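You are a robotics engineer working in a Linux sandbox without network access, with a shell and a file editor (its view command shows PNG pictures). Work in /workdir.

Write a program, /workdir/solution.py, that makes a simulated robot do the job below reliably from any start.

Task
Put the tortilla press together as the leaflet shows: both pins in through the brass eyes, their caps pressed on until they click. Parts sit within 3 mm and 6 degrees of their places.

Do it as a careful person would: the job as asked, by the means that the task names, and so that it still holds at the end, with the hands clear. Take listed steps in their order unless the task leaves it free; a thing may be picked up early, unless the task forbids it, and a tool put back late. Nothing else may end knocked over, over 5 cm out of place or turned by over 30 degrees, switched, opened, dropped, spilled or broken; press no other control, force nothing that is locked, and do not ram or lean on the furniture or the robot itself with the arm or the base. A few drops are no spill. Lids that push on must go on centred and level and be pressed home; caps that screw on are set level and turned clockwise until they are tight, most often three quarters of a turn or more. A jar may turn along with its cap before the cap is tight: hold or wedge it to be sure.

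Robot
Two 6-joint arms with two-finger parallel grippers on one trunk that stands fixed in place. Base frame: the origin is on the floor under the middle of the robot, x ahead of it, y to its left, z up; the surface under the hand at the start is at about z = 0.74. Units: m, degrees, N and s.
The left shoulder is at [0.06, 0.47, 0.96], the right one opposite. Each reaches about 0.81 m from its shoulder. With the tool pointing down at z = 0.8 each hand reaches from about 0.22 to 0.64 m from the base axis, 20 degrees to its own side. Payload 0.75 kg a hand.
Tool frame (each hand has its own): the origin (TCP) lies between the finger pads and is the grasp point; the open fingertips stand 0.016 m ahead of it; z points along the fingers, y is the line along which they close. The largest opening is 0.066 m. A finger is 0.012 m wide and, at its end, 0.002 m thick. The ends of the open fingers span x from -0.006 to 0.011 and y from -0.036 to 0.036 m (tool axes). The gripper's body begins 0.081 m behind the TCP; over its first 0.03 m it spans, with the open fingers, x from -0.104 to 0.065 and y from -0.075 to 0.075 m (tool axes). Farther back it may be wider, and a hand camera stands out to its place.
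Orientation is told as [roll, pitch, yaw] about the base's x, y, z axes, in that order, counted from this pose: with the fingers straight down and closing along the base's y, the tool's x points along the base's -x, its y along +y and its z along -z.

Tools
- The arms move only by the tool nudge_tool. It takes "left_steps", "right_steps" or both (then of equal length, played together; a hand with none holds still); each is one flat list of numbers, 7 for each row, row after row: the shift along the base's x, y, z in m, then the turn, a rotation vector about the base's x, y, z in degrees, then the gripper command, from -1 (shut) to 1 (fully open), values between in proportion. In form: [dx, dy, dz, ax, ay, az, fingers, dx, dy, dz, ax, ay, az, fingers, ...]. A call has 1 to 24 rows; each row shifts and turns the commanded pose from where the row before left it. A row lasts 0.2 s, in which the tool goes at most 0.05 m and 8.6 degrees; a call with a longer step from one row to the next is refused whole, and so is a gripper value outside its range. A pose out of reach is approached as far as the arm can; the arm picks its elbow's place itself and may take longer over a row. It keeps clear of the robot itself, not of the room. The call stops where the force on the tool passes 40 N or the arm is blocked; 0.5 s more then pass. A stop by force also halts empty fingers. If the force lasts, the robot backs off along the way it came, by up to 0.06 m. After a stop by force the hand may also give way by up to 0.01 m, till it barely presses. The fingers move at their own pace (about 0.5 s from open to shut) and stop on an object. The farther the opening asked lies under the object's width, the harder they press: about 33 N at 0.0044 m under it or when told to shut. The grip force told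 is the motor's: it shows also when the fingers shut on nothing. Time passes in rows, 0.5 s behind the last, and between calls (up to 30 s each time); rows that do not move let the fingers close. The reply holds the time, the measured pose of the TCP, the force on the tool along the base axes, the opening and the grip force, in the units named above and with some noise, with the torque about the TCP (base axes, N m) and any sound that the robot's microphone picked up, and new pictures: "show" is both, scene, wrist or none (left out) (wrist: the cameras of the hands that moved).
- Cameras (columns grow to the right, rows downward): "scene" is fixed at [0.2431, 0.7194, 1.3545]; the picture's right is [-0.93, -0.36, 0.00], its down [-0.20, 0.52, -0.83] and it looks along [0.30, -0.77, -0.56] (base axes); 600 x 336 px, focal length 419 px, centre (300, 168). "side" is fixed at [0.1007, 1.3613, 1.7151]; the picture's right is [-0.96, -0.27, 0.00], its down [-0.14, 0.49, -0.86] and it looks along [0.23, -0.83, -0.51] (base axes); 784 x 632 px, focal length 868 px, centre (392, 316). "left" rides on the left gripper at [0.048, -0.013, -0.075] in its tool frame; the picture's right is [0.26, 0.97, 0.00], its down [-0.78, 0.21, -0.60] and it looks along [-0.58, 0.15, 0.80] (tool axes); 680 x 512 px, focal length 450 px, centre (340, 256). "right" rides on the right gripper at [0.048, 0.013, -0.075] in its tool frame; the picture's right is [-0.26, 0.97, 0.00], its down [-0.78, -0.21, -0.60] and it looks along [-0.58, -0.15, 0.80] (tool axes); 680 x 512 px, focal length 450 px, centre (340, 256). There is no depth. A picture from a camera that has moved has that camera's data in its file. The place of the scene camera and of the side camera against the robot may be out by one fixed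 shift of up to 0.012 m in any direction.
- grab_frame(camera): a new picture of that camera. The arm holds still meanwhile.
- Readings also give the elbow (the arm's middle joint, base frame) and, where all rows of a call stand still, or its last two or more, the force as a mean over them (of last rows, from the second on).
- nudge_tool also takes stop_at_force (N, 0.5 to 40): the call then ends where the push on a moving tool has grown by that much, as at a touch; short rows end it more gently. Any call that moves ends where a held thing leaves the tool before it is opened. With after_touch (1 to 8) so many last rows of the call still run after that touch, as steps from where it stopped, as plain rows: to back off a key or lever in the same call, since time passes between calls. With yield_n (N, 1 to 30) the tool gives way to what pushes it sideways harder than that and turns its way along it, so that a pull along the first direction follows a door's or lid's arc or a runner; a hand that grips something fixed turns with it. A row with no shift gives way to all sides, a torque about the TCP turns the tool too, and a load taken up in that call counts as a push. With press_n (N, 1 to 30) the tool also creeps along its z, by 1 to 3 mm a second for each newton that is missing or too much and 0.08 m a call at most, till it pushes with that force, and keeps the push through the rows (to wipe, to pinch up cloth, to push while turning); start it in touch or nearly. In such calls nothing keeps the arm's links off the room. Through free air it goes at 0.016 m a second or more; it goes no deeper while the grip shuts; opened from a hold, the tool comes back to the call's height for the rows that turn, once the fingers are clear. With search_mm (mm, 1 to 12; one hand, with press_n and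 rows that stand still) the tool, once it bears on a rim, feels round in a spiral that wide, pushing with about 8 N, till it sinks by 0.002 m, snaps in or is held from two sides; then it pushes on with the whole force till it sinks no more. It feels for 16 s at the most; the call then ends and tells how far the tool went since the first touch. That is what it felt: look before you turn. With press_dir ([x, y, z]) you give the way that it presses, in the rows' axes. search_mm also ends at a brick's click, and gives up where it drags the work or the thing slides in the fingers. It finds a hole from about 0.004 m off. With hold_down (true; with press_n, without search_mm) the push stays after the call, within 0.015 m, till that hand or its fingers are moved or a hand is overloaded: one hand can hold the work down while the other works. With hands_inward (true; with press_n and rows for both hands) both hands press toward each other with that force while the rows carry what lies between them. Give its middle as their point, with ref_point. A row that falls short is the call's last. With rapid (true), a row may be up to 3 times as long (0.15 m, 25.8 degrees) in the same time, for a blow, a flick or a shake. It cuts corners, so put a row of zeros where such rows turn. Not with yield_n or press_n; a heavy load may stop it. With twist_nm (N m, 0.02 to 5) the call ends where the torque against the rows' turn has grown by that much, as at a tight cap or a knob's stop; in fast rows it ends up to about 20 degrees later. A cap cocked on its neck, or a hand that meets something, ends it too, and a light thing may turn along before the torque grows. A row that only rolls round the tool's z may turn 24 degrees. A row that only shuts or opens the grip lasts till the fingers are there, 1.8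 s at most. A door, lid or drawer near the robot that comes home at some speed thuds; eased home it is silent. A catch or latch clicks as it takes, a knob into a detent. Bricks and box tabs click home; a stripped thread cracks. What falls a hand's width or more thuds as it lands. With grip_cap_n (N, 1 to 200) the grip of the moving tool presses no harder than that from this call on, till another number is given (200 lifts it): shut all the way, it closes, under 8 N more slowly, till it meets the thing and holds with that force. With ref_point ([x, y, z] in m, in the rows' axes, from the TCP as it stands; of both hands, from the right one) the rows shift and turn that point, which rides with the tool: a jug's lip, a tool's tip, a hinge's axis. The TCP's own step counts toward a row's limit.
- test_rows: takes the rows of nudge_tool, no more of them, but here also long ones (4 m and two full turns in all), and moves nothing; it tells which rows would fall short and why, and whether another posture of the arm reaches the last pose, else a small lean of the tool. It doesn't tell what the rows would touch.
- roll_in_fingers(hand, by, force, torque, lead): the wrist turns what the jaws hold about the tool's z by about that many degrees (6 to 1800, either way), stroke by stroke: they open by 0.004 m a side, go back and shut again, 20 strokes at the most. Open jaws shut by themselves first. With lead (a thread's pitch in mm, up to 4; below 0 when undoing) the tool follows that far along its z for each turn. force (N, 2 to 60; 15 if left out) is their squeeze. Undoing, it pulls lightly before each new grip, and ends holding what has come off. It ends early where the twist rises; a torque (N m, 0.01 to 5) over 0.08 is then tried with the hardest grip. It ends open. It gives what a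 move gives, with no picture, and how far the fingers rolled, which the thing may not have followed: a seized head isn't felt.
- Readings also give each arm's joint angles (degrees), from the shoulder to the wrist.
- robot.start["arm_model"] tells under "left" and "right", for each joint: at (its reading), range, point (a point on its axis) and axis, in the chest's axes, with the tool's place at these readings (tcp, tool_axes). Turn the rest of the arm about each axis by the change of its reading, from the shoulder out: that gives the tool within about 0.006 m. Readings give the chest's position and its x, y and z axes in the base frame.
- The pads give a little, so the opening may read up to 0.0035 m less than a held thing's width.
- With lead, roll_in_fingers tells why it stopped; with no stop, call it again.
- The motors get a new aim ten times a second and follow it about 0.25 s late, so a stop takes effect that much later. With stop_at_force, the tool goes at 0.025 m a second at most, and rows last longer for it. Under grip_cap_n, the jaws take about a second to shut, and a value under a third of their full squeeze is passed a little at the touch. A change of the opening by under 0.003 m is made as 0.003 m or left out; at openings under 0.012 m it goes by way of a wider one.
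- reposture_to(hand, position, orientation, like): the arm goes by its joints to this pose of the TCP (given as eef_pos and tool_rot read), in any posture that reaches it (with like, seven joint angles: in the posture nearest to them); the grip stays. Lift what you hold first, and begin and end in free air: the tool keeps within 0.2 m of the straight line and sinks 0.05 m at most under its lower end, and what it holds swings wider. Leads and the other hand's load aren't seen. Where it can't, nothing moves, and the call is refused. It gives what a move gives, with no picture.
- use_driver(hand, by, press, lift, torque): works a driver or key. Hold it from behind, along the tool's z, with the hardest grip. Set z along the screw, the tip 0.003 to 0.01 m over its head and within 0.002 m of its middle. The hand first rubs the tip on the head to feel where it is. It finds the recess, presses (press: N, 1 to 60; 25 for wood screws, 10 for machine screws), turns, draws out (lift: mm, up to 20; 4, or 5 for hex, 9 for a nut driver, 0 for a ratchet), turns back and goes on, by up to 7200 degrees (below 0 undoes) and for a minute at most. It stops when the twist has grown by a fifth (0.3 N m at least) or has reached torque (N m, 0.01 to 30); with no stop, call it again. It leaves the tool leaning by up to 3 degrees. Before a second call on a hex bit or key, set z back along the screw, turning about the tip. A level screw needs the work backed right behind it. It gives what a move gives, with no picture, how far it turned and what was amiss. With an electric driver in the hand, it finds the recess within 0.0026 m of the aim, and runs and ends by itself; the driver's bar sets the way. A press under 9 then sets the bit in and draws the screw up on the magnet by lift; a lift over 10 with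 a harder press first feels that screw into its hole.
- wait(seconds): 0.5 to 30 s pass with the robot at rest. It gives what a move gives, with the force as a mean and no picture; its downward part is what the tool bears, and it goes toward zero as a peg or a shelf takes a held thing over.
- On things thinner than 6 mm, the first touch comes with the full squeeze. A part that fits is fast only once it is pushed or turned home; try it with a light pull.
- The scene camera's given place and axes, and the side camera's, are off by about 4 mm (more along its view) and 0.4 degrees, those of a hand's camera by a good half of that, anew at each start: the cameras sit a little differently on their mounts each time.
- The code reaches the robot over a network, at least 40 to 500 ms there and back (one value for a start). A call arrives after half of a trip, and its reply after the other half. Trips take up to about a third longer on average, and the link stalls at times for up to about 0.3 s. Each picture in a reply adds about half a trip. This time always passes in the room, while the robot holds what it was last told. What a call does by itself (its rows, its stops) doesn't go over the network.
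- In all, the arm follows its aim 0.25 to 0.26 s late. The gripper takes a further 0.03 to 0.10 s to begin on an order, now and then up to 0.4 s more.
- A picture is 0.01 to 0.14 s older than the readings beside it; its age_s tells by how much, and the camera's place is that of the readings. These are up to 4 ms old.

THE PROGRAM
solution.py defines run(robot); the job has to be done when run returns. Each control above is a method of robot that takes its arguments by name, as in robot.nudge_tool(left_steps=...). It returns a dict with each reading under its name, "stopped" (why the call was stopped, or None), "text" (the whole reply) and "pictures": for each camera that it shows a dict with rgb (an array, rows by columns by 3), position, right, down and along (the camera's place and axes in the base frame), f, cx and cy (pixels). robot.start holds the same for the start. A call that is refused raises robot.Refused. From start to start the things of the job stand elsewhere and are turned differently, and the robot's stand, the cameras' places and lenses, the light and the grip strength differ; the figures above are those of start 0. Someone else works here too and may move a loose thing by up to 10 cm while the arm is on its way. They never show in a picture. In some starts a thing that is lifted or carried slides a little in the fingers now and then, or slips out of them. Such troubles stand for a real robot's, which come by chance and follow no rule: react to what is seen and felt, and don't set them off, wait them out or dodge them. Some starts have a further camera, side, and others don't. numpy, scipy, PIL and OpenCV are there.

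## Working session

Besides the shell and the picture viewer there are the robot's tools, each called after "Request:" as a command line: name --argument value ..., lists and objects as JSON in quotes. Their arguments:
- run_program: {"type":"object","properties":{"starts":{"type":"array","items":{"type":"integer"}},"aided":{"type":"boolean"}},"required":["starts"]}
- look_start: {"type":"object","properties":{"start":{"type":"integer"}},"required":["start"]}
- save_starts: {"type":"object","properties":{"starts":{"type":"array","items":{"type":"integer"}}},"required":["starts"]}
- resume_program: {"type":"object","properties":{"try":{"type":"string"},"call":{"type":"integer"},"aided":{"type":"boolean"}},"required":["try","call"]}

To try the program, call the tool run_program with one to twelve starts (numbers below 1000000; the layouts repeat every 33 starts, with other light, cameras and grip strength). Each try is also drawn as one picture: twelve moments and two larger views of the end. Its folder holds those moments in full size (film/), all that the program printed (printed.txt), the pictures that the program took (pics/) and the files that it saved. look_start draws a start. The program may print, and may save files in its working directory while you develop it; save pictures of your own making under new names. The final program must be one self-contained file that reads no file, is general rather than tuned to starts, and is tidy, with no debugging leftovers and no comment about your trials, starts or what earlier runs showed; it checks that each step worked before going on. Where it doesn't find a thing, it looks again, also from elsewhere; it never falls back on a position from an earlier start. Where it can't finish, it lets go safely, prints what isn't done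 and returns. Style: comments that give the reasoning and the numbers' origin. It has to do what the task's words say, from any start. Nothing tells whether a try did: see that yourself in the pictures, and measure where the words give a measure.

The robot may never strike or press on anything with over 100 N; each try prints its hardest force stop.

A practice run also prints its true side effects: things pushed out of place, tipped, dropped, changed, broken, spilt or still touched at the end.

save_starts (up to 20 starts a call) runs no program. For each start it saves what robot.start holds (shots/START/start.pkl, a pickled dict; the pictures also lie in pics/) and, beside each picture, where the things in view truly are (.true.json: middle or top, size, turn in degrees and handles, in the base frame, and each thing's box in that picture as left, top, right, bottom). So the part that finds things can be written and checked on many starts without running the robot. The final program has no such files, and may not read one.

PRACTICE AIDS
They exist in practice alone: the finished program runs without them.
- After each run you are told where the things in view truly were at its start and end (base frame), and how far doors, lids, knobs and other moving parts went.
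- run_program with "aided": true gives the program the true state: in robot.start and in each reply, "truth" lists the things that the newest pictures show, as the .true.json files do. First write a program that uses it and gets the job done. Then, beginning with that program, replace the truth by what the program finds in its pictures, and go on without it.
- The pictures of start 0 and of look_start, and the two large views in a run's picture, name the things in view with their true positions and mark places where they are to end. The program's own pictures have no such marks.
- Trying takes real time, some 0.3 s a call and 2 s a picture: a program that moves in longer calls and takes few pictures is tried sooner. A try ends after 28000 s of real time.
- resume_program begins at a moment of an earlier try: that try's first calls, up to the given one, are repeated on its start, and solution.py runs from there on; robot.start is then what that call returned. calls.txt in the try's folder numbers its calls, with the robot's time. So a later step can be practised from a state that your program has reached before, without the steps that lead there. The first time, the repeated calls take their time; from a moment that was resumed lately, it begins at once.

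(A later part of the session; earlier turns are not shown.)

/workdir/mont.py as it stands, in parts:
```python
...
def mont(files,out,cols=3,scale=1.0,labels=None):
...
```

Request:
run_program --starts '[28,6,13,11,2,25,23,19]' --aided true

```text
start 28: the program ran to its end; ended at 794 s after 468 calls; force stops 0; side effects: none; picture: runs/015_start28/film.png
truly, at the start (base frame, m): press base middle [0.427, 0.008, 0.805], turned -90.0 degrees; top plate middle [0.447, 0.233, 0.772], turned -90.0 degrees; brass wear block middle [0.484, -0.288, 0.766], turned -42.0 degrees; walnut lever middle [0.405, -0.142, 0.765], turned -90.0 degrees; red-headed pivot pin middle [0.427, -0.255, 0.762], turned 172.0 degrees; red-headed pivot pin middle [0.352, -0.255, 0.762], turned 172.0 degrees; red pin cap middle [0.282, 0.277, 0.762], turned 175.0 degrees; red pin cap middle [0.282, 0.187, 0.762], turned 175.0 degrees; grey prep board middle [0.402, 0.008, 0.752], turned -90.0 degrees; press leaflet middle [0.692, 0.014, 0.873], turned -87.0 degrees
truly, at the end (base frame, m): press base middle [0.429, 0.009, 0.805], turned -89.0 degrees; top plate middle [0.444, 0.009, 0.797], turned -89.0 degrees; brass wear block middle [0.48, 0.018, 0.831], turned 91.0 degrees; walnut lever middle [0.406, -0.142, 0.765], turned -90.0 degrees; red-headed pivot pin middle [0.532, 0.007, 0.804], turned -178.0 degrees; red-headed pivot pin middle [0.353, -0.255, 0.762], turned 172.0 degrees; red pin cap middle [0.282, 0.278, 0.762], turned 175.0 degrees; red pin cap middle [0.531, 0.052, 0.805], turned -178.0 degrees; red tape gun middle [0.474, 0.519, 0.769], turned 10.0 degrees
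truly, parts that move: brown carton back bottom flap turns from 90 (shut) to 0 (open) degrees: 0 at the start, 0 to 0 on the way, 0 at the end; brown carton back wall turns from 90 (shut) to 0 (open) degrees: 178 at the start, 178 to 178 on the way, 178 at the end
Trouble: stopped in row 9 (left hand): the held thing left the tool; the commanded pose is now the measured one.
Trouble: the left arm cannot go straight on.
Trouble: stopped in row 9 (right hand): the held thing left the tool; the commanded pose is now the measured one.
Trouble: stopped in row 6 (right hand): the held thing left the tool; the commanded pose is now the measured one.
Trouble: the wear block is not home.
Not done: wear block, lever, lever pin, lever cap.

start 6: the program ran to its end; ended at 1732 s after 1019 calls; force stops 0; side effects: none; picture: runs/015_start6/film.png
truly, at the start (base frame, m): press base middle [0.439, 0.05, 0.805], turned 90.0 degrees; top plate middle [0.489, 0.291, 0.772], turned -88.0 degrees; brass wear block middle [0.536, -0.124, 0.764], turned 122.0 degrees; walnut lever middle [0.458, -0.085, 0.765], turned -88.0 degrees; red-headed pivot pin middle [0.482, -0.198, 0.762], turned 173.0 degrees; red-headed pivot pin middle [0.407, -0.2, 0.762], turned 173.0 degrees; red pin cap middle [0.323, 0.331, 0.762], turned 176.0 degrees; red pin cap middle [0.326, 0.241, 0.762], turned 176.0 degrees; grey prep board middle [0.45, 0.064, 0.752], turned -88.0 degrees
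truly, at the end (base frame, m): press base middle [0.433, 0.036, 0.805], turned 93.0 degrees; top plate middle [0.419, 0.037, 0.797], turned 95.0 degrees; brass wear block middle [0.384, 0.034, 0.819], turned 93.0 degrees; walnut lever middle [0.415, 0.034, 0.846], turned -87.0 degrees; red-headed pivot pin middle [0.537, 0.192, 0.76], turned -88.0 degrees; red-headed pivot pin middle [0.33, 0.034, 0.804], turned 8.0 degrees; red pin cap middle [0.325, 0.33, 0.762], turned 176.0 degrees; red pin cap middle [0.334, -0.012, 0.805], turned 180.0 degrees; red tape gun middle [0.524, 0.569, 0.769], turned 10.0 degrees
Trouble: the cap does not go in.
Trouble: the wear block is not home.
Trouble: the lever is not home.
Trouble: the lever is not home.
Trouble: the pin sticks, so the part that it is to hold has to be set again.
Not done: lever, lever pin, lever cap.

start 13: the program ran to its end; ended at 1253 s after 594 calls; force stops 0; side effects: none; picture: runs/015_start13/film.png
truly, at the start (base frame, m): press base middle [0.489, -0.09, 0.805], turned -79.0 degrees; top plate middle [0.55, 0.14, 0.772], turned -90.0 degrees; brass wear block middle [0.7, -0.179, 0.76], turned -78.0 degrees; walnut lever middle [0.509, -0.235, 0.765], turned -90.0 degrees; red-headed pivot pin middle [0.53, -0.348, 0.762], turned 172.0 degrees; red-headed pivot pin middle [0.455, -0.348, 0.762], turned 172.0 degrees; red pin cap middle [0.385, 0.185, 0.762], turned 175.0 degrees; red pin cap middle [0.385, 0.095, 0.762], turned 175.0 degrees; grey prep board middle [0.505, -0.085, 0.752], turned -90.0 degrees
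truly, at the end (base frame, m): press base middle [0.422, -0.006, 0.804], turned -94.0 degrees; top plate middle [0.437, -0.007, 0.796], turned -93.0 degrees; brass wear block middle [0.472, -0.009, 0.818], turned -93.0 degrees; walnut lever middle [0.44, -0.008, 0.844], turned -95.0 degrees; red-headed pivot pin middle [0.525, -0.016, 0.805], turned 178.0 degrees; red-headed pivot pin middle [0.322, -0.003, 0.842], turned 179.0 degrees; red pin cap middle [0.325, 0.042, 0.842], turned -43.0 degrees; red pin cap middle [0.527, 0.029, 0.805], turned 177.0 degrees; red tape gun middle [0.574, 0.419, 0.769], turned 10.0 degrees
truly, parts that move: brown carton back bottom flap turns from 90 (shut) to 0 (open) degrees: 0 at the start, 0 to 0 on the way, 0 at the end; brown carton back wall turns from 90 (shut) to 0 (open) degrees: 178 at the start, 178 to 178 on the way, 178 at the end; brown carton right bottom flap turns from 90 (shut) to 0 (open) degrees: -0 at the start, -0 to -0 on the way, -0 at the end
Trouble: the block is not where it was.
The press is assembled.

start 11: the program ran to its end; ended at 1528 s after 839 calls; force stops 0; side effects: none; picture: runs/015_start11/film.png
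truly, at the start (base frame, m): press base middle [0.556, -0.14, 0.805], turned 93.0 degrees; top plate middle [0.594, 0.132, 0.772], turned -17.0 degrees; brass wear block middle [0.621, -0.346, 0.766], turned 45.0 degrees; walnut lever middle [0.555, -0.271, 0.765], turned -92.0 degrees; red-headed pivot pin middle [0.572, -0.384, 0.762], turned 170.0 degrees; red-headed pivot pin middle [0.497, -0.381, 0.762], turned 170.0 degrees; red pin cap middle [0.448, 0.154, 0.762], turned 172.0 degrees; red pin cap middle [0.444, 0.064, 0.762], turned 172.0 degrees; grey prep board middle [0.557, -0.121, 0.752], turned -92.0 degrees
truly, at the end (base frame, m): press base middle [0.462, 0.001, 0.804], turned 92.0 degrees; top plate middle [0.447, 0.002, 0.795], turned 92.0 degrees; brass wear block middle [0.412, 0.001, 0.816], turned 91.0 degrees; walnut lever middle [0.443, 0.002, 0.844], turned 92.0 degrees; red-headed pivot pin middle [0.572, -0.384, 0.762], turned 169.0 degrees; red-headed pivot pin middle [0.359, 0.002, 0.801], turned 3.0 degrees; red pin cap middle [0.361, -0.044, 0.801], turned 3.0 degrees; red pin cap middle [0.442, -0.357, 0.762], turned -158.0 degrees
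truly, parts that move: brown carton right bottom flap turns from 90 (shut) to 0 (open) degrees: -0 at the start, -0 to -0 on the way, -0 at the end; brown carton back bottom flap turns from 90 (shut) to 0 (open) degrees: 0 at the start, 0 to 0 on the way, 0 at the end
Trouble: the press has moved.
Trouble: the right arm cannot go straight on.
Trouble: the lever is not home.
Trouble: the lever is not home.
Trouble: the lever is not home.
Not done: lever, lever pin, lever cap.

start 2: the program ran to its end; ended at 897 s after 509 calls; force stops 0; side effects: none; picture: runs/015_start2/film.png
truly, at the start (base frame, m): press base middle [0.495, -0.09, 0.805], turned 15.0 degrees; top plate middle [0.49, 0.192, 0.772], turned -89.0 degrees; brass wear block middle [0.598, -0.269, 0.766], turned 47.0 degrees; walnut lever middle [0.315, -0.309, 0.765], turned -175.0 degrees; red-headed pivot pin middle [0.476, -0.296, 0.762], turned 173.0 degrees; red-headed pivot pin middle [0.401, -0.297, 0.762], turned 173.0 degrees; red pin cap middle [0.325, 0.235, 0.762], turned 175.0 degrees; red pin cap middle [0.326, 0.145, 0.762], turned 175.0 degrees; grey prep board middle [0.448, -0.033, 0.752], turned -89.0 degrees
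truly, at the end (base frame, m): press base middle [0.418, 0.01, 0.805], turned -87.0 degrees; top plate middle [0.433, 0.011, 0.797], turned -88.0 degrees; brass wear block middle [0.468, 0.013, 0.819], turned 93.0 degrees; walnut lever middle [0.436, 0.012, 0.846], turned -87.0 degrees; red-headed pivot pin middle [0.521, 0.011, 0.804], turned -177.0 degrees; red-headed pivot pin middle [0.318, 0.002, 0.845], turned -176.0 degrees; red pin cap middle [0.316, 0.047, 0.846], turned 2.0 degrees; red pin cap middle [0.519, 0.057, 0.804], turned -177.0 degrees; red tape gun middle [0.524, 0.519, 0.769], turned 10.0 degrees; brown carton back bottom flap middle [0.361, 0.725, 0.751], turned to 0.0 degrees (shut 90.0, open 0.0)
truly, parts that move: brown carton back bottom flap turns from 90 (shut) to 0 (open) degrees: 0 at the start, 0 to 0 on the way, 0 at the end; brown carton back top flap turns from 90 (shut) to 0 (open) degrees: 0 at the start, 0 to 0 on the way, 0 at the end; brown carton right bottom flap turns from 90 (shut) to 0 (open) degrees: -0 at the start, -0 to -0 on the way, -0 at the end
Trouble: the plate has moved.
The press is assembled.

start 25: the program ran to its end; ended at 1192 s after 586 calls; force stops 0; side effects: none; picture: runs/015_start25/film.png
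truly, at the start (base frame, m): press base middle [0.477, -0.09, 0.805], turned -89.0 degrees; top plate middle [0.486, 0.184, 0.772], turned -151.0 degrees; brass wear block middle [0.637, -0.387, 0.754], turned -153.0 degrees; walnut lever middle [0.316, -0.284, 0.765], turned 178.0 degrees; red-headed pivot pin middle [0.48, -0.353, 0.762], turned 172.0 degrees; red-headed pivot pin middle [0.405, -0.354, 0.762], turned 172.0 degrees; red pin cap middle [0.329, 0.178, 0.762], turned 175.0 degrees; red pin cap middle [0.33, 0.088, 0.762], turned 175.0 degrees; grey prep board middle [0.452, -0.091, 0.752], turned -89.0 degrees
truly, at the end (base frame, m): press base middle [0.426, -0.009, 0.805], turned -96.0 degrees; top plate middle [0.441, -0.012, 0.797], turned -95.0 degrees; brass wear block middle [0.477, -0.014, 0.819], turned -95.0 degrees; walnut lever middle [0.445, -0.013, 0.846], turned -96.0 degrees; red-headed pivot pin middle [0.529, -0.023, 0.804], turned 175.0 degrees; red-headed pivot pin middle [0.326, -0.003, 0.845], turned 177.0 degrees; red pin cap middle [0.533, 0.022, 0.804], turned 174.0 degrees; red pin cap middle [0.331, 0.042, 0.846], turned 175.0 degrees; brown carton right bottom flap middle [0.365, 0.59, 0.744], turned to -0.0 degrees (shut 90.0, open 0.0); brown carton back bottom flap middle [0.361, 0.625, 0.751], turned to 0.0 degrees (shut 90.0, open 0.0); brown carton right wall middle [0.45, 0.59, 0.744], turned to 2.0 degrees (shut 90.0, open 0.0); red tape gun middle [0.524, 0.419, 0.769], turned 10.0 degrees; brown carton back wall middle [0.45, 0.625, 0.751], turned to 178.0 degrees (shut 90.0, open 0.0); brown carton back top flap middle [0.539, 0.625, 0.751], turned to 0.0 degrees (shut 90.0, open 0.0)
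truly, parts that move: brown carton right bottom flap turns from 90 (shut) to 0 (open) degrees: -0 at the start, -0 to -0 on the way, -0 at the end; brown carton back bottom flap turns from 90 (shut) to 0 (open) degrees: 0 at the start, 0 to 0 on the way, 0 at the end; brown carton back wall turns from 90 (shut) to 0 (open) degrees: 178 at the start, 178 to 178 on the way, 178 at the end; brown carton back top flap turns from 90 (shut) to 0 (open) degrees: 0 at the start, 0 to 0 on the way, 0 at the end; brown carton right wall turns from 90 (shut) to 0 (open) degrees: 2 at the start, 2 to 2 on the way, 2 at the end; brown carton right top flap turns from 90 (shut) to 0 (open) degrees: -0 at the start, -0 to -0 on the way, -0 at the end
Trouble: the cap is not where it was.
The press is assembled.

start 23: the program ran to its end; ended at 972 s after 395 calls; force stops 0; side effects: none; picture: runs/015_start23/film.png
truly, at the start (base frame, m): press base middle [0.503, 0.042, 0.805], turned 85.0 degrees; top plate middle [0.567, 0.306, 0.772], turned -113.0 degrees; brass wear block middle [0.699, -0.141, 0.752], turned -174.0 degrees; walnut lever middle [0.515, -0.099, 0.765], turned -92.0 degrees; red-headed pivot pin middle [0.533, -0.212, 0.762], turned 170.0 degrees; red-headed pivot pin middle [0.458, -0.21, 0.762], turned 170.0 degrees; red pin cap middle [0.403, 0.324, 0.762], turned 173.0 degrees; red pin cap middle [0.401, 0.234, 0.762], turned 173.0 degrees; grey prep board middle [0.516, 0.051, 0.752], turned -92.0 degrees
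truly, at the end (base frame, m): press base middle [0.431, 0.01, 0.804], turned 94.0 degrees; top plate middle [0.417, 0.008, 0.795], turned 94.0 degrees; brass wear block middle [0.712, -0.078, 0.752], turned -165.0 degrees; walnut lever middle [0.381, -0.253, 0.765], turned -121.0 degrees; red-headed pivot pin middle [0.533, -0.213, 0.762], turned 171.0 degrees; red-headed pivot pin middle [0.328, 0.006, 0.801], turned 5.0 degrees; red pin cap middle [0.403, 0.324, 0.762], turned 173.0 degrees
Trouble: the block has moved.
Trouble: no hand can bring the block to its place.
Trouble: no hand can bring the block to its place.
Trouble: no hand can bring the block to its place.
Trouble: no hand can bring the block to its place.
Not done: wear block, lever, lever pin, lever cap.

start 19: the program ran to its end; ended at 894 s after 486 calls; force stops 0; side effects: none; picture: runs/015_start19/film.png
truly, at the start (base frame, m): press base middle [0.43, 0.015, 0.805], turned -90.0 degrees; top plate middle [0.459, 0.27, 0.772], turned -112.0 degrees; brass wear block middle [0.578, -0.168, 0.754], turned 90.0 degrees; walnut lever middle [0.409, -0.135, 0.765], turned -90.0 degrees; red-headed pivot pin middle [0.43, -0.248, 0.762], turned 172.0 degrees; red-headed pivot pin middle [0.355, -0.248, 0.762], turned 172.0 degrees; red pin cap middle [0.285, 0.285, 0.762], turned 175.0 degrees; red pin cap middle [0.285, 0.195, 0.762], turned 175.0 degrees; grey prep board middle [0.405, 0.015, 0.752], turned -90.0 degrees
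truly, at the end (base frame, m): press base middle [0.431, 0.017, 0.805], turned -90.0 degrees; top plate middle [0.446, 0.016, 0.797], turned -90.0 degrees; brass wear block middle [0.482, 0.017, 0.819], turned 90.0 degrees; walnut lever middle [0.45, 0.018, 0.846], turned -90.0 degrees; red-headed pivot pin middle [0.534, 0.013, 0.804], turned -180.0 degrees; red-headed pivot pin middle [0.331, 0.014, 0.845], turned -4.0 degrees; red pin cap middle [0.332, 0.059, 0.846], turned -1.0 degrees; red pin cap middle [0.535, 0.059, 0.804], turned -179.0 degrees; red tape gun middle [0.474, 0.519, 0.769], turned 10.0 degrees; brown carton right bottom flap middle [0.315, 0.69, 0.744], turned to -0.0 degrees (shut 90.0, open 0.0); brown carton right wall middle [0.4, 0.69, 0.744], turned to 2.0 degrees (shut 90.0, open 0.0); brown carton back bottom flap middle [0.311, 0.725, 0.751], turned to 0.0 degrees (shut 90.0, open 0.0)
truly, parts that move: brown carton right bottom flap turns from 90 (shut) to 0 (open) degrees: -0 at the start, -0 to -0 on the way, -0 at the end; brown carton right wall turns from 90 (shut) to 0 (open) degrees: 2 at the start, 2 to 2 on the way, 2 at the end; brown carton back bottom flap turns from 90 (shut) to 0 (open) degrees: 0 at the start, 0 to 0 on the way, 0 at the end; brown carton right top flap turns from 90 (shut) to 0 (open) degrees: -0 at the start, -0 to -0 on the way, -0 at the end; brown carton back wall turns from 90 (shut) to 0 (open) degrees: 178 at the start, 178 to 178 on the way, 178 at the end
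The press is assembled.
```

```bash
cd /workdir; dev/why 015_start28 7 9
```

```text
 18 pick
 20 seen [20] pla:l84/297 
 26 seen [26] pla:l77/316 
 30 seen [30] pla:l65/266 slip [2.3 0.5 -0.6 -2.1 -0.2 0.4]
 30 present left top plate
 31 TEXT nudge_tool ['heard: thud', 'stopped in row 9 (left hand): the held thing left the tool; the commanded pose is now the measured one']
 31 recommand left
 32 TROUBLE stopped in row 9 (left hand): the held thing left the tool; the commanded pose is now the measured one
--
 66 seen [65, 66] bas:r57/119 pla:l68/263,r62/177 
 75 seen [74, 75] bas:l67/10,r55/178 pla:l70/276,r60/178 
 79 seen [78, 79] bas:l87/21,r57/125 pla:l68/259,r47/119 
 86 creep left [435 4 840.] 10.0 2.4
 90 seen [89, 90] bas:l61/37,r62/126 pla:l69/267,r57/89 
 93 seen [92, 93] bas:l87/13,r59/138 pla:l68/281,r51/113 
 97 seen [96, 97] bas:l71/21,r59/129 pla:l64/270,r59/102 
 97 TROUBLE the left arm cannot go straight on
--
 310 pick
 313 seen [313] blo:r62/84 
 317 seen [317] blo:r76/105 
 321 seen [321] blo:r85/92 slip [0.9 0 -1.2 0.4 3.2 -0.2]
 321 present right wear block
 322 TEXT nudge_tool ['stopped in row 9 (right hand): the held thing left the tool; the commanded pose is now the measured one']
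 322 recommand right
 323 TROUBLE stopped in row 9 (right hand): the held thing left the tool; the commanded pose is now the measured one
--
 342 pick
 345 seen [345] blo:r83/82 
 348 seen [348] blo:r84/105 
 353 seen [353] blo:r78/90 slip [-0.6 -0 -0.1 -0.7 0.3 -0.2]
 353 present right wear block
 354 TEXT nudge_tool ['stopped in row 6 (right hand): the held thing left the tool; the commanded pose is now the measured one']
 354 recommand right
 355 TROUBLE stopped in row 6 (right hand): the held thing left the tool; the commanded pose is now the measured one
--
 454 seen [453, 454] bas:r62/81,l42/91 pla:r87/161,l81/163 blo:r78/83,l71/48 | wear block [2.6 1.3 8.3] 1.6 slip [-8.3 -
 454 creep right [481 1 840.] 14.0 5.0
 459 let_go right plate
 462 confirm wear block block
 464 seen [463, 464] bas:r77/216,l38/85 pla:r81/211,l80/166 blo:r74/84,l66/75 | wear block [-8.6 1.4 11.5] 0.1
 464 inspect block
 466 seen [466] bas:r73/209 pla:r84/279 boa:r80/62 blo:r66/83 | wear block [-8.8 1.5 11.5] 0.2
 466 TROUBLE the wear block is not home
```

```bash
cd /workdir && W=200 dev/tr 015_start28 32 104 | cut -c1-200; echo ....; W=220 dev/tr 015_start28 386 462 | sed 's/| top plate [^|]*//; s/| hinge [^|]*//g'
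```

```text
 32 TROUBLE stopped in row 9 (left hand): the held thing left the tool; the commanded pose is now the measured one
 32 assemble
 32 free_hand left
 32 let_go left
 35 free_hand right
 35 survey
 38 seen [37, 38] bas:s84/107,s87/102 boa:s71/135,s67/141 lev:s85/41,s90/15 lea:s72/132,s75/186 
 38 find plate True [446.4 214.5 771.8] -89 [-0 0 1.] [(91, 154), (90, 73)]
 38 watch
 40 seen [40] bas:r72/280 boa:r77/188 lev:r59/76 lea:r69/91 blo:r71/37 pin:r69/74 pin:r75/29 
 40 watch
 42 seen [42] bas:r92/89 boa:r75/171 lev:r67/105 lea:r44/24 blo:r73/33 pin:r70/69 pin:r53/69 
 43 watch
 45 seen [45] bas:l76/299 pla:l82/153 boa:l68/161 lev:l28/11 lea:l65/139 cap:l48/10 
 45 watch
 47 seen [47] bas:l82/74 pla:l81/253 boa:l70/155 lea:l65/44 cap:l76/29 
 47 fill top plate
 47 fit_bar top plate plate
 47 inspect plate
 49 seen [49] bas:l83/28 pla:l79/398 boa:l72/106 
 49 keep
 51 seen [51] bas:l83/200 pla:l82/234 boa:l72/160 
 51 find plate True [446.8 214.7 771.8] -89 [-0 0 1.] [(83, 251), (72, 421)]
 51 plan 0.1 left z [0.3 0 -1.] x [-1 -0 -0.3] place None
 51 pick
 53 seen [53] bas:l55/26 pla:l80/294 
 57 seen [57] pla:l80/314 
 61 seen [61] pla:l64/262 slip [1 0.1 -1.1 0.6 -0.2 -0.3]
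 61 present left top plate
 63 oversee left 0.2
 64 enter left top plate [0 104 24.]
 66 seen [65, 66] bas:r57/119 pla:l68/263,r62/177 | top plate [2.6 15.5 39.9] 0.6 slip [0.9 0 -1.1 0.6 -0.3 -0.2]
 75 seen [74, 75] bas:l67/10,r55/178 pla:l70/276,r60/178 | top plate [-0.6 -3.5 42.3] 10.3 slip [-0.1 0.8 1 0.1 -10.6 0.5]
 79 seen [78, 79] bas:l87/21,r57/125 pla:l68/259,r47/119 | top plate [0.9 -0.9 26.7] 0.2 slip [-0.4 0.8 1.2 0.1 -10.8 0.3]
 86 creep left [435 4 840.] 10.0 2.4
 90 seen [89, 90] bas:l61/37,r62/126 pla:l69/267,r57/89 | top plate [1 -2.2 24.1] 4.4 slip [-0.4 0.8 1.3 0 -14.7 0.4]
 93 seen [92, 93] bas:l87/13,r59/138 pla:l68/281,r51/113 | top plate [0.3 -2.7 34.] 4.3 slip [-0.4 0.8 1.3 0 -14.8 0.4]
 97 seen [96, 97] bas:l71/21,r59/129 pla:l64/270,r59/102 | top plate [2.6 -1.4 27.3] 8.1 slip [-0.4 -1.8 -5 7.1 -11.1 -0.7]
 97 TROUBLE the left arm cannot go straight on
 97 assemble
 97 free_hand left
 97 creep left [436 3 840.] 11.7 4.0 5.0
 98 put_down left [490 316 753.]
 100 seen [100] pla:l54/280 slip [-3.6 -0.9 -2.3 3.9 -12 -1.2]
 101 creep left [490 218 792.] 14.0 1.0
....
 386 seen [386] bas:r51/45 pla:r69/42 blo:r73/107 
 386 present right wear block
 388 oversee right 2.0
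 389 enter right wear block [0 -54 40.]
 391 seen [390, 391] bas:r64/105,l37/104 pla:r88/225,l84/216 blo:r50/99,l46/75 | wear block [0.6 -2.9 28.3] 1.7 slip [-0.4 -0.1 -1.9 -0.8 1.3 -0.]
 399 seen [398, 399] bas:r64/90,l42/93 pla:r86/191,l82/197 blo:r84/96,l66/57 | wear block [5.5 -0 13.2] 2.1 slip [-4.9 0 -4.6 -0.4 -0.6 -1.]
 404 seen [403, 404] bas:r49/110,l46/85 pla:r87/164,l85/199 blo:r75/88,l72/66 | wear block [-2.9 0.1 15.7] 1.9 slip [-2.1 0 -3.8 -0.9 0.7 -0.1]
 411 seen [410, 411] bas:r61/87,l45/92 pla:r87/175,l82/200 blo:r80/85,l69/60 | wear block [1.4 0.1 15.] 0.5 slip [-3 0.2 -4.4 -0.7 0.5 0.1]
 415 creep right [480 -3 845.] 10.0 2.4
 421 seen [420, 421] bas:r52/100,l39/86 pla:r88/154,l79/180 blo:r86/87,l18/82 | wear block [-15.7 0 7.3] 21.0 slip [-1.8 -0.4 4.8 0.1 21.2 0.]
 424 seen [423, 424] bas:r65/82,l38/86 pla:r85/161,l84/154 blo:r86/87,l75/49 | wear block [6.9 0.4 9.3] 3.4 slip [-7.7 0.5 -6.9 -1.3 -2.4 0.2]
 427 seen [426, 427] bas:r64/91,l42/88 pla:r86/161,l82/201 blo:r72/88,l69/68 | wear block [-7.3 -0.5 17.5] 2.9 slip [-2.2 -0.2 -4.2 -1.4 0.3 0.5]
 430 seen [429, 430] bas:r56/91,l40/86 pla:r88/165,l80/201 blo:r81/84,l20/77 | wear block [-12.8 -3.3 8.4] 18.3 slip [-3.2 -0.8 6.5 4.1 17.5 4.4]
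 439 seen [438, 439] bas:r63/82,l39/85 pla:r87/130,l82/204 blo:r80/85,l53/54 | wear block [15.2 3.5 25.] 19.9 slip [-6.6 0 -4.2 -0.6 -1.3 1.2]
 446 creep right [480 -0 848.] 10.0 2.4
 454 seen [453, 454] bas:r62/81,l42/91 pla:r87/161,l81/163 blo:r78/83,l71/48 | wear block [2.6 1.3 8.3] 1.6 slip [-8.3 -0.4 -6.8 -1.4 -3.1 1.]
 454 creep right [481 1 840.] 14.0 5.0
 459 let_go right plate
 462 confirm wear block block
```

```bash
cd /workdir && cat mont.py; cat > dev/mo <<'E'
#!/usr/bin/env python3
# mo run cols scale n n n   -> tmp/m1.png (overlay pictures)
import sys,cv2;sys.path.insert(0,'/workdir')
from mont import mont
run=sys.argv[1].replace('_start','_').replace('_','_start');ns=sys.argv[4:]
mont([cv2.imread(f'/workdir/runs/{run}/o{int(n):03d}.jpg') for n in ns],'/workdir/tmp/m1.png',int(sys.argv[2]),float(sys.argv[3]),ns)
E
chmod +x dev/mo; dev/mo 015_28 3 0.7 390 410 420 423 453 454
```

```text
import sys,cv2,numpy as np
def mont(files,out,cols=3,scale=1.0,labels=None):
    ims=[cv2.imread(f) if isinstance(f,str) else f for f in files]
    ims=[cv2.resize(i,None,fx=scale,fy=scale,interpolation=cv2.INTER_AREA if scale<1 else cv2.INTER_CUBIC) for i in ims]
    h=max(i.shape[0] for i in ims);w=max(i.shape[1] for i in ims)
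    rows=(len(ims)+cols-1)//cols
    M=np.zeros((rows*h,cols*w,3),np.uint8)
    for k,i in enumerate(ims):
        r,c=divmod(k,cols);M[r*h:r*h+i.shape[0],c*w:c*w+i.shape[1]]=i
        lab=labels[k] if labels else (files[k][-28:] if isinstance(files[k],str) else str(k))
        cv2.putText(M,str(lab),(c*w+3,r*h+14),0,0.45,(0,255,0),1)
    cv2.imwrite(out,M)
if __name__=='__main__':
    mont(sys.argv[4:],sys.argv[1],int(sys.argv[2]),float(sys.argv[3]))
```

View /workdir/tmp/m1.png

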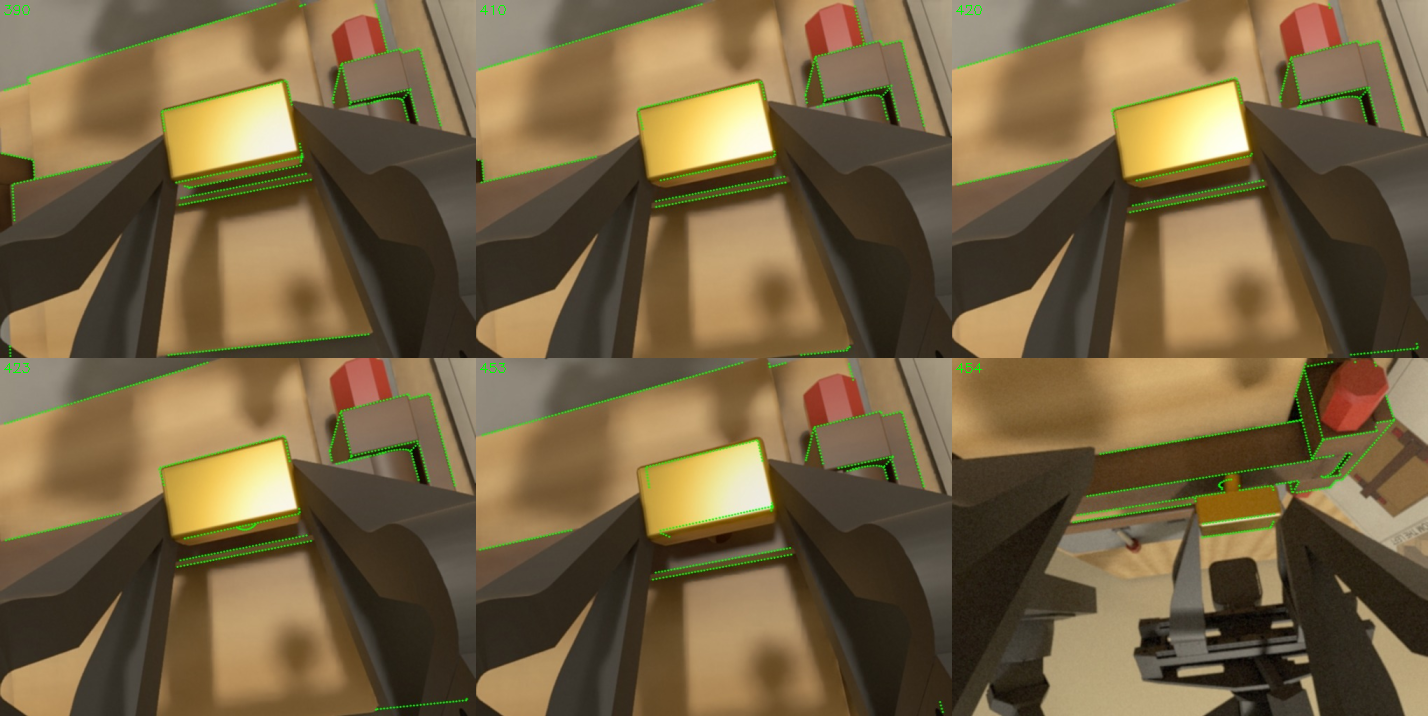

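```bash
cd /workdir && dev/mo 015_28 3 0.7 89 92 96 90 93 97; W=170 dev/tr 015_start28 79 97 all | cut -c1-170
```

```text
 79 seen [78, 79] bas:l87/21,r57/125 pla:l68/259,r47/119 | top plate [0.9 -0.9 26.7] 0.2 slip [-0.4 0.8 1.2 0.1 -10.8 0.3]
 80 l [436.1 3.1 838.3] err [0.7 -0.8 -2.1 0.1 -0 0.] F [4 -5.2 -4.3] w23.6 
 81 l [436 3.4 838.6] err [0.6 -0.4 -1.8 0.1 -0 0.] F [3.2 -4.4 -4.3] w23.6 
 82 l [435.6 3.7 838.9] err [0.2 -0.1 -1.5 0.2 0.1 0.] F [2.3 -3.6 -4.9] w23.6 
 83 l [435.9 3.5 839.3] err [0.5 -0.3 -1.1 -0 -0 0.] F [4 -5.3 -4.2] w23.6 
 84 l [435.7 4.3 840.1] err [0.3 0.5 -0.3 -0 -0 0.] F [4.1 -5.6 -4.3] w23.6 
 85 l [436.1 3.4 841.4] err [0.7 -0.5 1.1 0.1 0.2 -0.] F [-3.4 4.6 -3.7] w23.6 
 86 l [436.6 2.2 841.8] err [1.2 -1.6 1.5 -0.1 -0 -0.1] F [4 -4.9 -4.2] w23.6 
 86 creep left [435 4 840.] 10.0 2.4
 87 l [435.7 3.4 838.7] err [0.3 -0.5 -0.6 -0.1 -0 -0.1] F [4.5 -5.2 -4.4] w23.6 push 0.0
 88 l [435 3.6 830.1] err [-0.4 -0.3 -6.1 -0.1 -0.4 -0.2] F [2.4 -3.3 -1.3] w23.6 push 0.0
 90 seen [89, 90] bas:l61/37,r62/126 pla:l69/267,r57/89 | top plate [1 -2.2 24.1] 4.4 slip [-0.4 0.8 1.3 0 -14.7 0.4]
 91 l [434.5 3.8 840.3] err [-0.9 -0.1 -0.1 -0.1 -0.2 -0.1] F [0.6 -1.4 -4.9] w23.6 push 0.0
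 93 seen [92, 93] bas:l87/13,r59/138 pla:l68/281,r51/113 | top plate [0.3 -2.7 34.] 4.3 slip [-0.4 0.8 1.3 0 -14.8 0.4]
 94 l [436 4.3 840.] err [-0.4 -0 -0.1 -0.1 -0.2 0.] F [-3.7 4.2 -3.7] w23.6 
 95 l [436 4.2 840.1] err [-0.3 0.3 -0.1 -0.1 -0.2 0.] F [-3.5 4.5 -3.8] w23.6 
 97 seen [96, 97] bas:l71/21,r59/129 pla:l64/270,r59/102 | top plate [2.6 -1.4 27.3] 8.1 slip [-0.4 -1.8 -5 7.1 -11.1 -0.7]
 97 TROUBLE the left arm cannot go straight on
 97 assemble
 97 free_hand left
 97 creep left [436 3 840.] 11.7 4.0 5.0
```

View /workdir/tmp/m1.png

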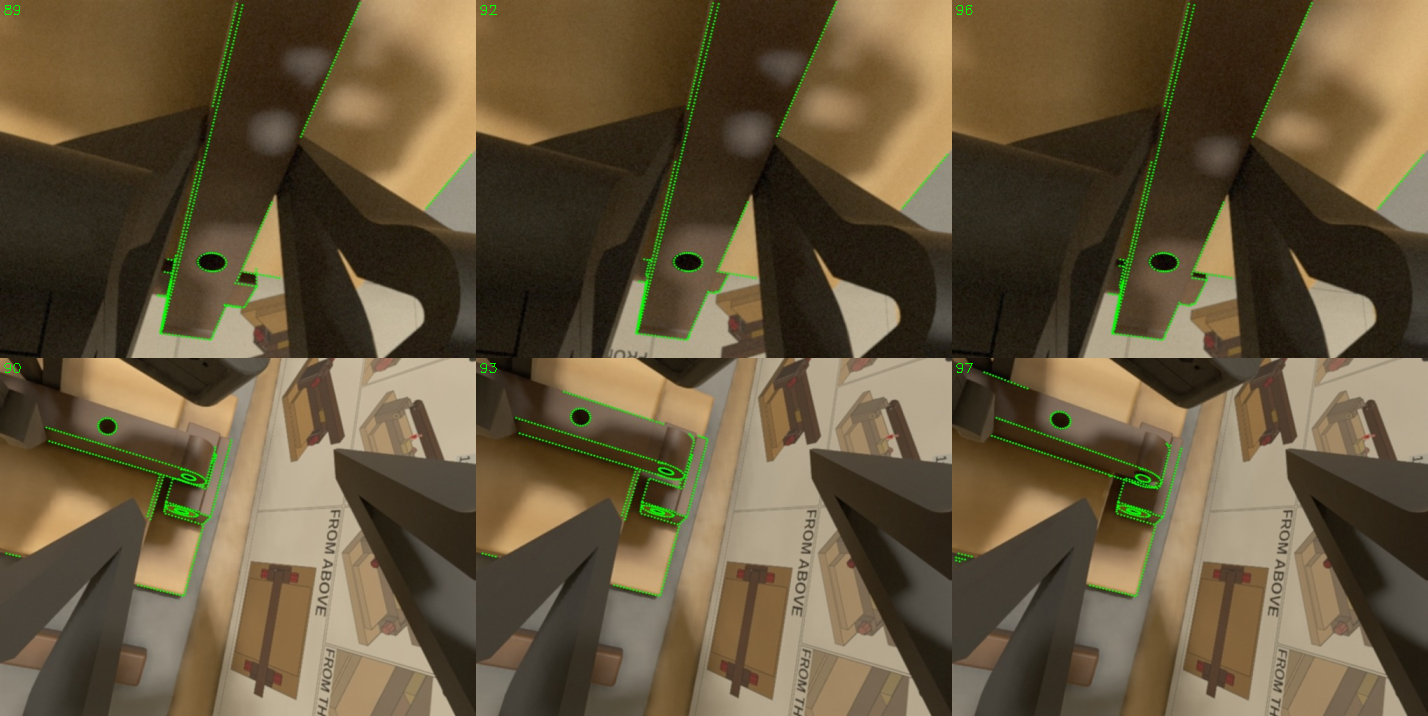

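```bash
cd /workdir && sed -i 's/W=${W:-150} \/workdir\/dev\/tr $1 0 9999 | sed/W=400 \/workdir\/dev\/tr $1 0 9999 | sed/; s/-E .TROUBLE|CRASH. */-E "TROUBLE|CRASH" | cut -c1-${W:-170}/' dev/why && cat dev/why && dev/why 015_start6 8 9 | sed 's/| wear block [^|]*| lever/| lever/'
```

```text
#!/bin/bash
# why run [before] [max troubles]
W=400 /workdir/dev/tr $1 0 9999 | sed 's/| top plate [^|]*//; s/| hinge [^|]*//g' | grep -m ${3:-9} -B ${2:-3} -E "TROUBLE|CRASH" | cut -c1-${W:-170}
 367 seen [367] bas:r72/81 pla:r70/64 cap:r79/136 
 372 seen [372] bas:r67/79 pla:r64/64 cap:r78/134 
 373 creep right [334 -37 815.] 10.0 2.4
 378 seen [378] bas:r68/75 pla:r66/65 cap:r76/134 
 380 seen [380] bas:r67/76 pla:r65/64 cap:r75/134 
 384 seen [384] bas:r68/78 pla:r66/63 cap:r78/134 
 391 creep right [331 -37 815.] 10.0 2.4
 396 seen [396] bas:r66/74 pla:r58/57 cap:r76/136 
 397 TROUBLE the cap does not go in
--
 610 creep right [384 17 848.] 10.0 2.4
 618 seen [617, 618] bas:r64/95,l42/98 pla:r80/110,l83/164 blo:r69/96,l66/65 | wear block [0.1 0.8 4.6] 0.8 slip [1.4 -0.4 0.5 -0.3 1.8 0.]
 618 creep right [382 17 838.] 14.0 5.0
 626 let_go right plate
 629 confirm wear block block
 631 seen [630, 631] bas:r69/170,l44/97 pla:r77/207,l87/158 blo:r63/61,l69/49 | wear block [-1.9 1 -1.5] 1.8
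 631 inspect block
 633 seen [633] bas:r68/171 pla:r75/208 boa:r80/44 blo:r81/47 | wear block [1.7 3.4 -6.2] 5.0
 633 TROUBLE the wear block is not home
--
 754 creep right [414 30 872.] 30.0 2.4
 769 seen [768, 769] bas:r82/31,l73/226 pla:r89/116,l81/100 lev:r74/130,l81/63 | lever [-0.9 -1.1 0.1] 1.0 slip [-1.2 -0 0.5 -0.5 -1.1 0.4]
 769 creep right [415 30 853.] 5.0 1.0
 771 let_go right base
 774 confirm lever lever
 776 seen [775, 776] bas:r86/117,l72/222 pla:r88/98,l83/98 lev:r90/70,l83/66 | lever [-0.2 -6.8 0.2] 1.9
 776 inspect lever
 778 seen [778] bas:l70/201 pla:l80/124 boa:l74/121 lev:l76/121 | lever [-0.2 -5.8 0.4] 2.0
 778 TROUBLE the lever is not home
--
 829 creep left [417 30 872.] 30.0 2.4
 841 seen [840, 841] bas:l74/67,r80/193 pla:l90/78,r68/91 lev:l82/140,r76/69 | lever [-1.1 0.5 1.1] 0.5 slip [0.6 -0.1 -0.7 1.7 -0.5 -0.3]
 841 creep left [417 29 852.] 5.0 1.0
 844 let_go left base
 847 confirm lever lever
 849 seen [848, 849] bas:l81/146,r81/192 pla:l85/51,r70/107 lev:l93/114,r78/94 | lever [-0.7 -6.7 1.5] 1.5
 849 inspect lever
 851 seen [851] bas:l72/136 pla:l81/129 boa:l77/152 lev:l80/138 | lever [-0.3 -5.9 1.1] 0.8
 851 TROUBLE the lever is not home
--
 971 seen [971] bas:l76/125 pla:l85/50 pin:l56/155 | lever pin [97.4 1.4 -1.8] 0.5 slip [-0.5 -0.2 -1.1 0.1 -0.2 0.4]
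 979 seen [979] bas:l77/118 pla:l68/85 pin:l48/156 | lever pin [76.5 0.1 0.8] 0.1 slip [-0.4 -0.2 -1.2 0.1 -0.1 0.4]
 984 creep left [525 157 854.] 10.0 2.4
 989 seen [989] bas:l77/136 pla:l62/103 pin:l45/143 | lever pin [65.8 0.3 0.2] 0.2 slip [-0.4 -0.2 -1.2 0.1 -0.3 0.4]
 989 creep left [526 146 854.] 24.0 2.4 4.0
 995 seen [995] bas:l76/136 pla:l72/111 pin:l51/146 | lever pin [56.2 -0.6 0.3] 1.6 slip [-0.3 -0.2 -1.3 0.1 -1.9 0.6]
 995 creep left [526 136 854.] 24.0 2.4 4.0
 999 seen [999] bas:l78/137 pla:l79/102 pin:l52/148 | lever pin [55.8 -0.5 0.1] 0.6 slip [-0.3 -0.3 -1.5 0.1 -2.7 0.7]
 999 TROUBLE the pin sticks, so the part that it is to hold has to be set again
```

```bash
cd /workdir && W=170 dev/tr 015_start6 754 775 all | cut -c1-130; W=230 dev/tr 015_start6 240 397 | sed 's/| top plate [^|]*//' | grep -v creep | tail -32; dev/mo 015_6 3 0.7 768 769 776 778 372 378
```

```text
 754 seen [753, 754] bas:r77/25,l73/223 pla:r89/118,l84/96 lev:r79/155,l75/84 | top plate [0.4 -0.8 -0.4] 1.1 | lever [-0.5 0.5 19
 754 creep right [414 30 872.] 30.0 2.4
 755 r [413.5 29.4 870.4] err [-0.1 -0.2 1.4 -0 -0 -0.] F [-1 -0.1 -0.2] w23.1 push 0.0
 756 r [413.8 29.5 869.6] err [0.2 -0.1 1.7 -0 -0 -0.] F [-0.3 -0 -0.6] w23.1 push 0.3
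 757 r [413.7 29.4 867.8] err [0.1 -0.2 0.7 0.1 -0.1 -0.1] F [0.9 1.8 0.3] w23.1 push 0.6
 758 r [414.4 30.8 867.3] err [0.8 1.1 2 0.6 -0.2 -0.] F [-0.8 -0.7 -0.4] w23.1 push 0.7
 759 r [412.8 30.9 866.8] err [-0.7 1.3 2 0.2 -0.2 -0.] F [-0.1 -0.9 -0.4] w23.1 push 1.1
 760 r [411.6 29.1 861.9] err [-2 -0.6 -2.4 -0.1 0.1 0.1] F [-0.9 -0.2 -0.3] w23.1 push 1.6
 761 r [412.4 29.5 859.3] err [-1.2 -0.1 -0.1 -0.1 -0 0.1] F [-2 -4.4 -0.8] w23.1 push 0.7
 762 r [414.1 30.9 857.3] err [0.5 1.3 0.5 0.5 -0.2 -0.2] F [-0.9 -1.6 -0.8] w23.1 push 0.5
 763 r [413.6 29.6 855.] err [-0 -0 0.2 0.2 0 -0.1] F [0.5 1.6 -0.5] w23.1 push 0.5
 764 r [413.6 29.2 854.8] err [0 -0.4 2.3 -0 -0 0.] F [-1.2 -2.2 -0.7] w23.1 push 0.5
 765 r [413.6 29.5 854.] err [0 -0.1 1.7 0.1 -0 -0.1] F [-1.9 -3.3 0.6] w23.1 push 1.6
 766 r [414.1 29.8 853.5] err [0.5 0.2 2 0.4 -0.2 -0.3] F [-0.7 1.6 6.2] w23.1 push 2.0
 767 r [414.2 29.7 853.5] err [0.6 0.1 2.5 0.4 -0.2 -0.3] F [-1.9 -2.5 2.5] w23.1 push 2.4
 769 seen [768, 769] bas:r82/31,l73/226 pla:r89/116,l81/100 lev:r74/130,l81/63 | top plate [0.4 -0.8 -0.5] 1.1 | lever [-0.9 -1.1 
 769 creep right [415 30 853.] 5.0 1.0
 770 r [417.9 31.8 854.9] err [0.6 1.6 1.4 0.4 -0.1 -0.1] F [-0.5 -0.9 -0.8] w23.1 push 0.0
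 771 r [420.2 30.5 855.6] err [-0.3 0.1 2.1 0.2 -0.2 -0.1] F [-2.1 -4.1 -0.8] w23.1 push 0.0
 771 let_go right base
 773 width 47.3 F [1.6 2.7 -0.4] grip 0.1
 774 r [397.5 32 916.9] err [-0.3 2.2 4.6 0.8 -0.4 0.2] F [0.9 2.2 -0.7] w47.3 
 774 confirm lever lever
 276 inspect cap
 278 seen [278] bas:r83/99 pla:r74/60 boa:r71/90 
 278 find cap True [341.6 -119.3 762.] 1 [0 -0 1.] [(84, 81)]
 278 plan 0.0 right z [0.7 0 -0.7] x [-0.7 -0 -0.7] place None
 278 pick
 280 seen [280] bas:r82/29 cap:r83/123 
 282 seen [282] bas:r77/33 cap:r79/139 
 286 seen [286] bas:r76/37 pla:r60/23 cap:r71/131 | hinge cap [-111.7 -16.6 6.5] 93.4 slip [1 0.1 -0.1 -0.1 -0.4 -0.2]
 286 retake pin
 288 seen [288] bas:l44/127 pla:l86/130 pin:l77/134 | hinge pin [0.9 -0 -0.1] 0.2 slip [1 0.1 -0.1 -0.1 -0.4 -0.2]
 292 seen [292] bas:l59/141 pla:l81/102 pin:l72/163 | hinge pin [0.7 0.1 -0.3] 0.3 slip [1 0.1 -0 -0.1 -0.4 -0.2]
 295 present right hinge cap
 297 enter right hinge cap [-42 104 52.]
 298 seen [298] bas:r58/105 pla:r76/51 cap:r76/132 | hinge cap [-29.1 1 -1.8] 0.6 slip [0.3 -0 -1 -0 -0.1 0.] slip [1.4 0.1 -0.2 0.1 -0.6 -0.2]
 306 seen [306] bas:r67/78 pla:r68/65 cap:r77/134 | hinge cap [-15.2 -0.2 -0.3] 0.3 slip [0.3 -0 -1 -0 -0.1 0.] slip [1.5 0.2 -0.5 0.1 -0.6 -0.1]
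 317 seen [317] bas:r70/70 pla:r64/63 cap:r75/134 | hinge cap [-15.1 -1.2 -0.9] 0.2 slip [0.3 -0 -1 0 -0.1 0.] slip [1.6 0.2 -0.6 0.1 -0.5 -0.1]
 319 seen [319] bas:r69/72 pla:r67/63 cap:r75/134 | hinge cap [-15.3 -1.1 -0.7] 0.2 slip [0.3 -0 -1 0 -0.1 0.] slip [1.6 0.2 -0.6 0.1 -0.6 -0.]
 330 seen [330] bas:r63/74 pla:r66/67 cap:r75/134 | hinge cap [-14.8 -2.1 0.1] 0.3 slip [0.3 -0 -1 0 -0.1 -0.] slip [1.6 0.2 -0.7 0 -0.5 0.1]
 332 seen [332] bas:r67/75 pla:r67/65 cap:r78/134 | hinge cap [-15.1 -1.6 0.3] 0.3 slip [0.3 -0 -1 0 -0.1 -0.] slip [1.7 0.2 -0.7 0 -0.5 0.1]
 343 seen [343] bas:r73/68 pla:r62/61 cap:r77/134 | hinge cap [-14.9 -1.4 -1.6] 0.3 slip [0.3 -0 -1 0 -0.1 -0.] slip [1.6 0.2 -0.7 0.1 -0.6 0.1]
 345 seen [345] bas:r76/67 pla:r62/63 cap:r76/134 | hinge cap [-15.2 -1.2 -1.3] 0.4 slip [0.3 -0 -1 0 -0.1 -0.] slip [1.7 0.2 -0.7 0.1 -0.6 0.]
 353 seen [353] bas:r72/81 pla:r67/66 cap:r76/134 | hinge cap [-15.2 0.1 0.3] 0.2 slip [0.3 -0 -1 0 -0.1 -0.] slip [1.7 0.2 -0.8 0.1 -0.5 -0.]
 365 seen [365] bas:r74/81 pla:r67/67 cap:r78/134 | hinge cap [-14.3 0 0.4] 0.2 slip [0.3 -0 -1 0 -0.1 -0.] slip [1.7 0.2 -0.8 0.1 -0.5 -0.]
 367 seen [367] bas:r72/81 pla:r70/64 cap:r79/136 | hinge cap [-14.5 0.8 0.9] 0.2 slip [0.3 -0 -1 0 -0.1 -0.] slip [1.7 0.2 -0.9 0.1 -0.4 -0.]
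 372 seen [372] bas:r67/79 pla:r64/64 cap:r78/134 | hinge cap [-14.2 -1 -0.2] 0.1 slip [0.3 -0 -1 0 -0.1 -0.] slip [1.7 0.2 -0.8 0.1 -0.4 0.1]
 378 seen [378] bas:r68/75 pla:r66/65 cap:r76/134 | hinge cap [-13.3 -1.7 -1.2] 0.2 slip [0.3 -0 -1 0 -0.1 -0.] slip [1.7 0.2 -0.8 0.1 -0.5 0.1]
 380 seen [380] bas:r67/76 pla:r65/64 cap:r75/134 | hinge cap [-13.7 -1.4 -0.7] 0.1 slip [0.3 -0 -1 0 -0.1 -0.] slip [1.7 0.2 -0.8 0.1 -0.5 0.1]
 384 seen [384] bas:r68/78 pla:r66/63 cap:r78/134 | hinge cap [-14.7 1.3 -0.8] 0.4 slip [0.3 -0 -1 0 -0.1 -0.] slip [1.7 0.2 -0.8 0.1 -0.5 0.1]
 396 seen [396] bas:r66/74 pla:r58/57 cap:r76/136 | hinge cap [-13.3 1.7 -2.3] 0.2 slip [0.3 -0 -1 0 -0.1 -0.] slip [1.7 0.2 -0.8 0.1 -0.5 0.1]
 397 TROUBLE the cap does not go in
 397 assemble
 397 free_hand right
```

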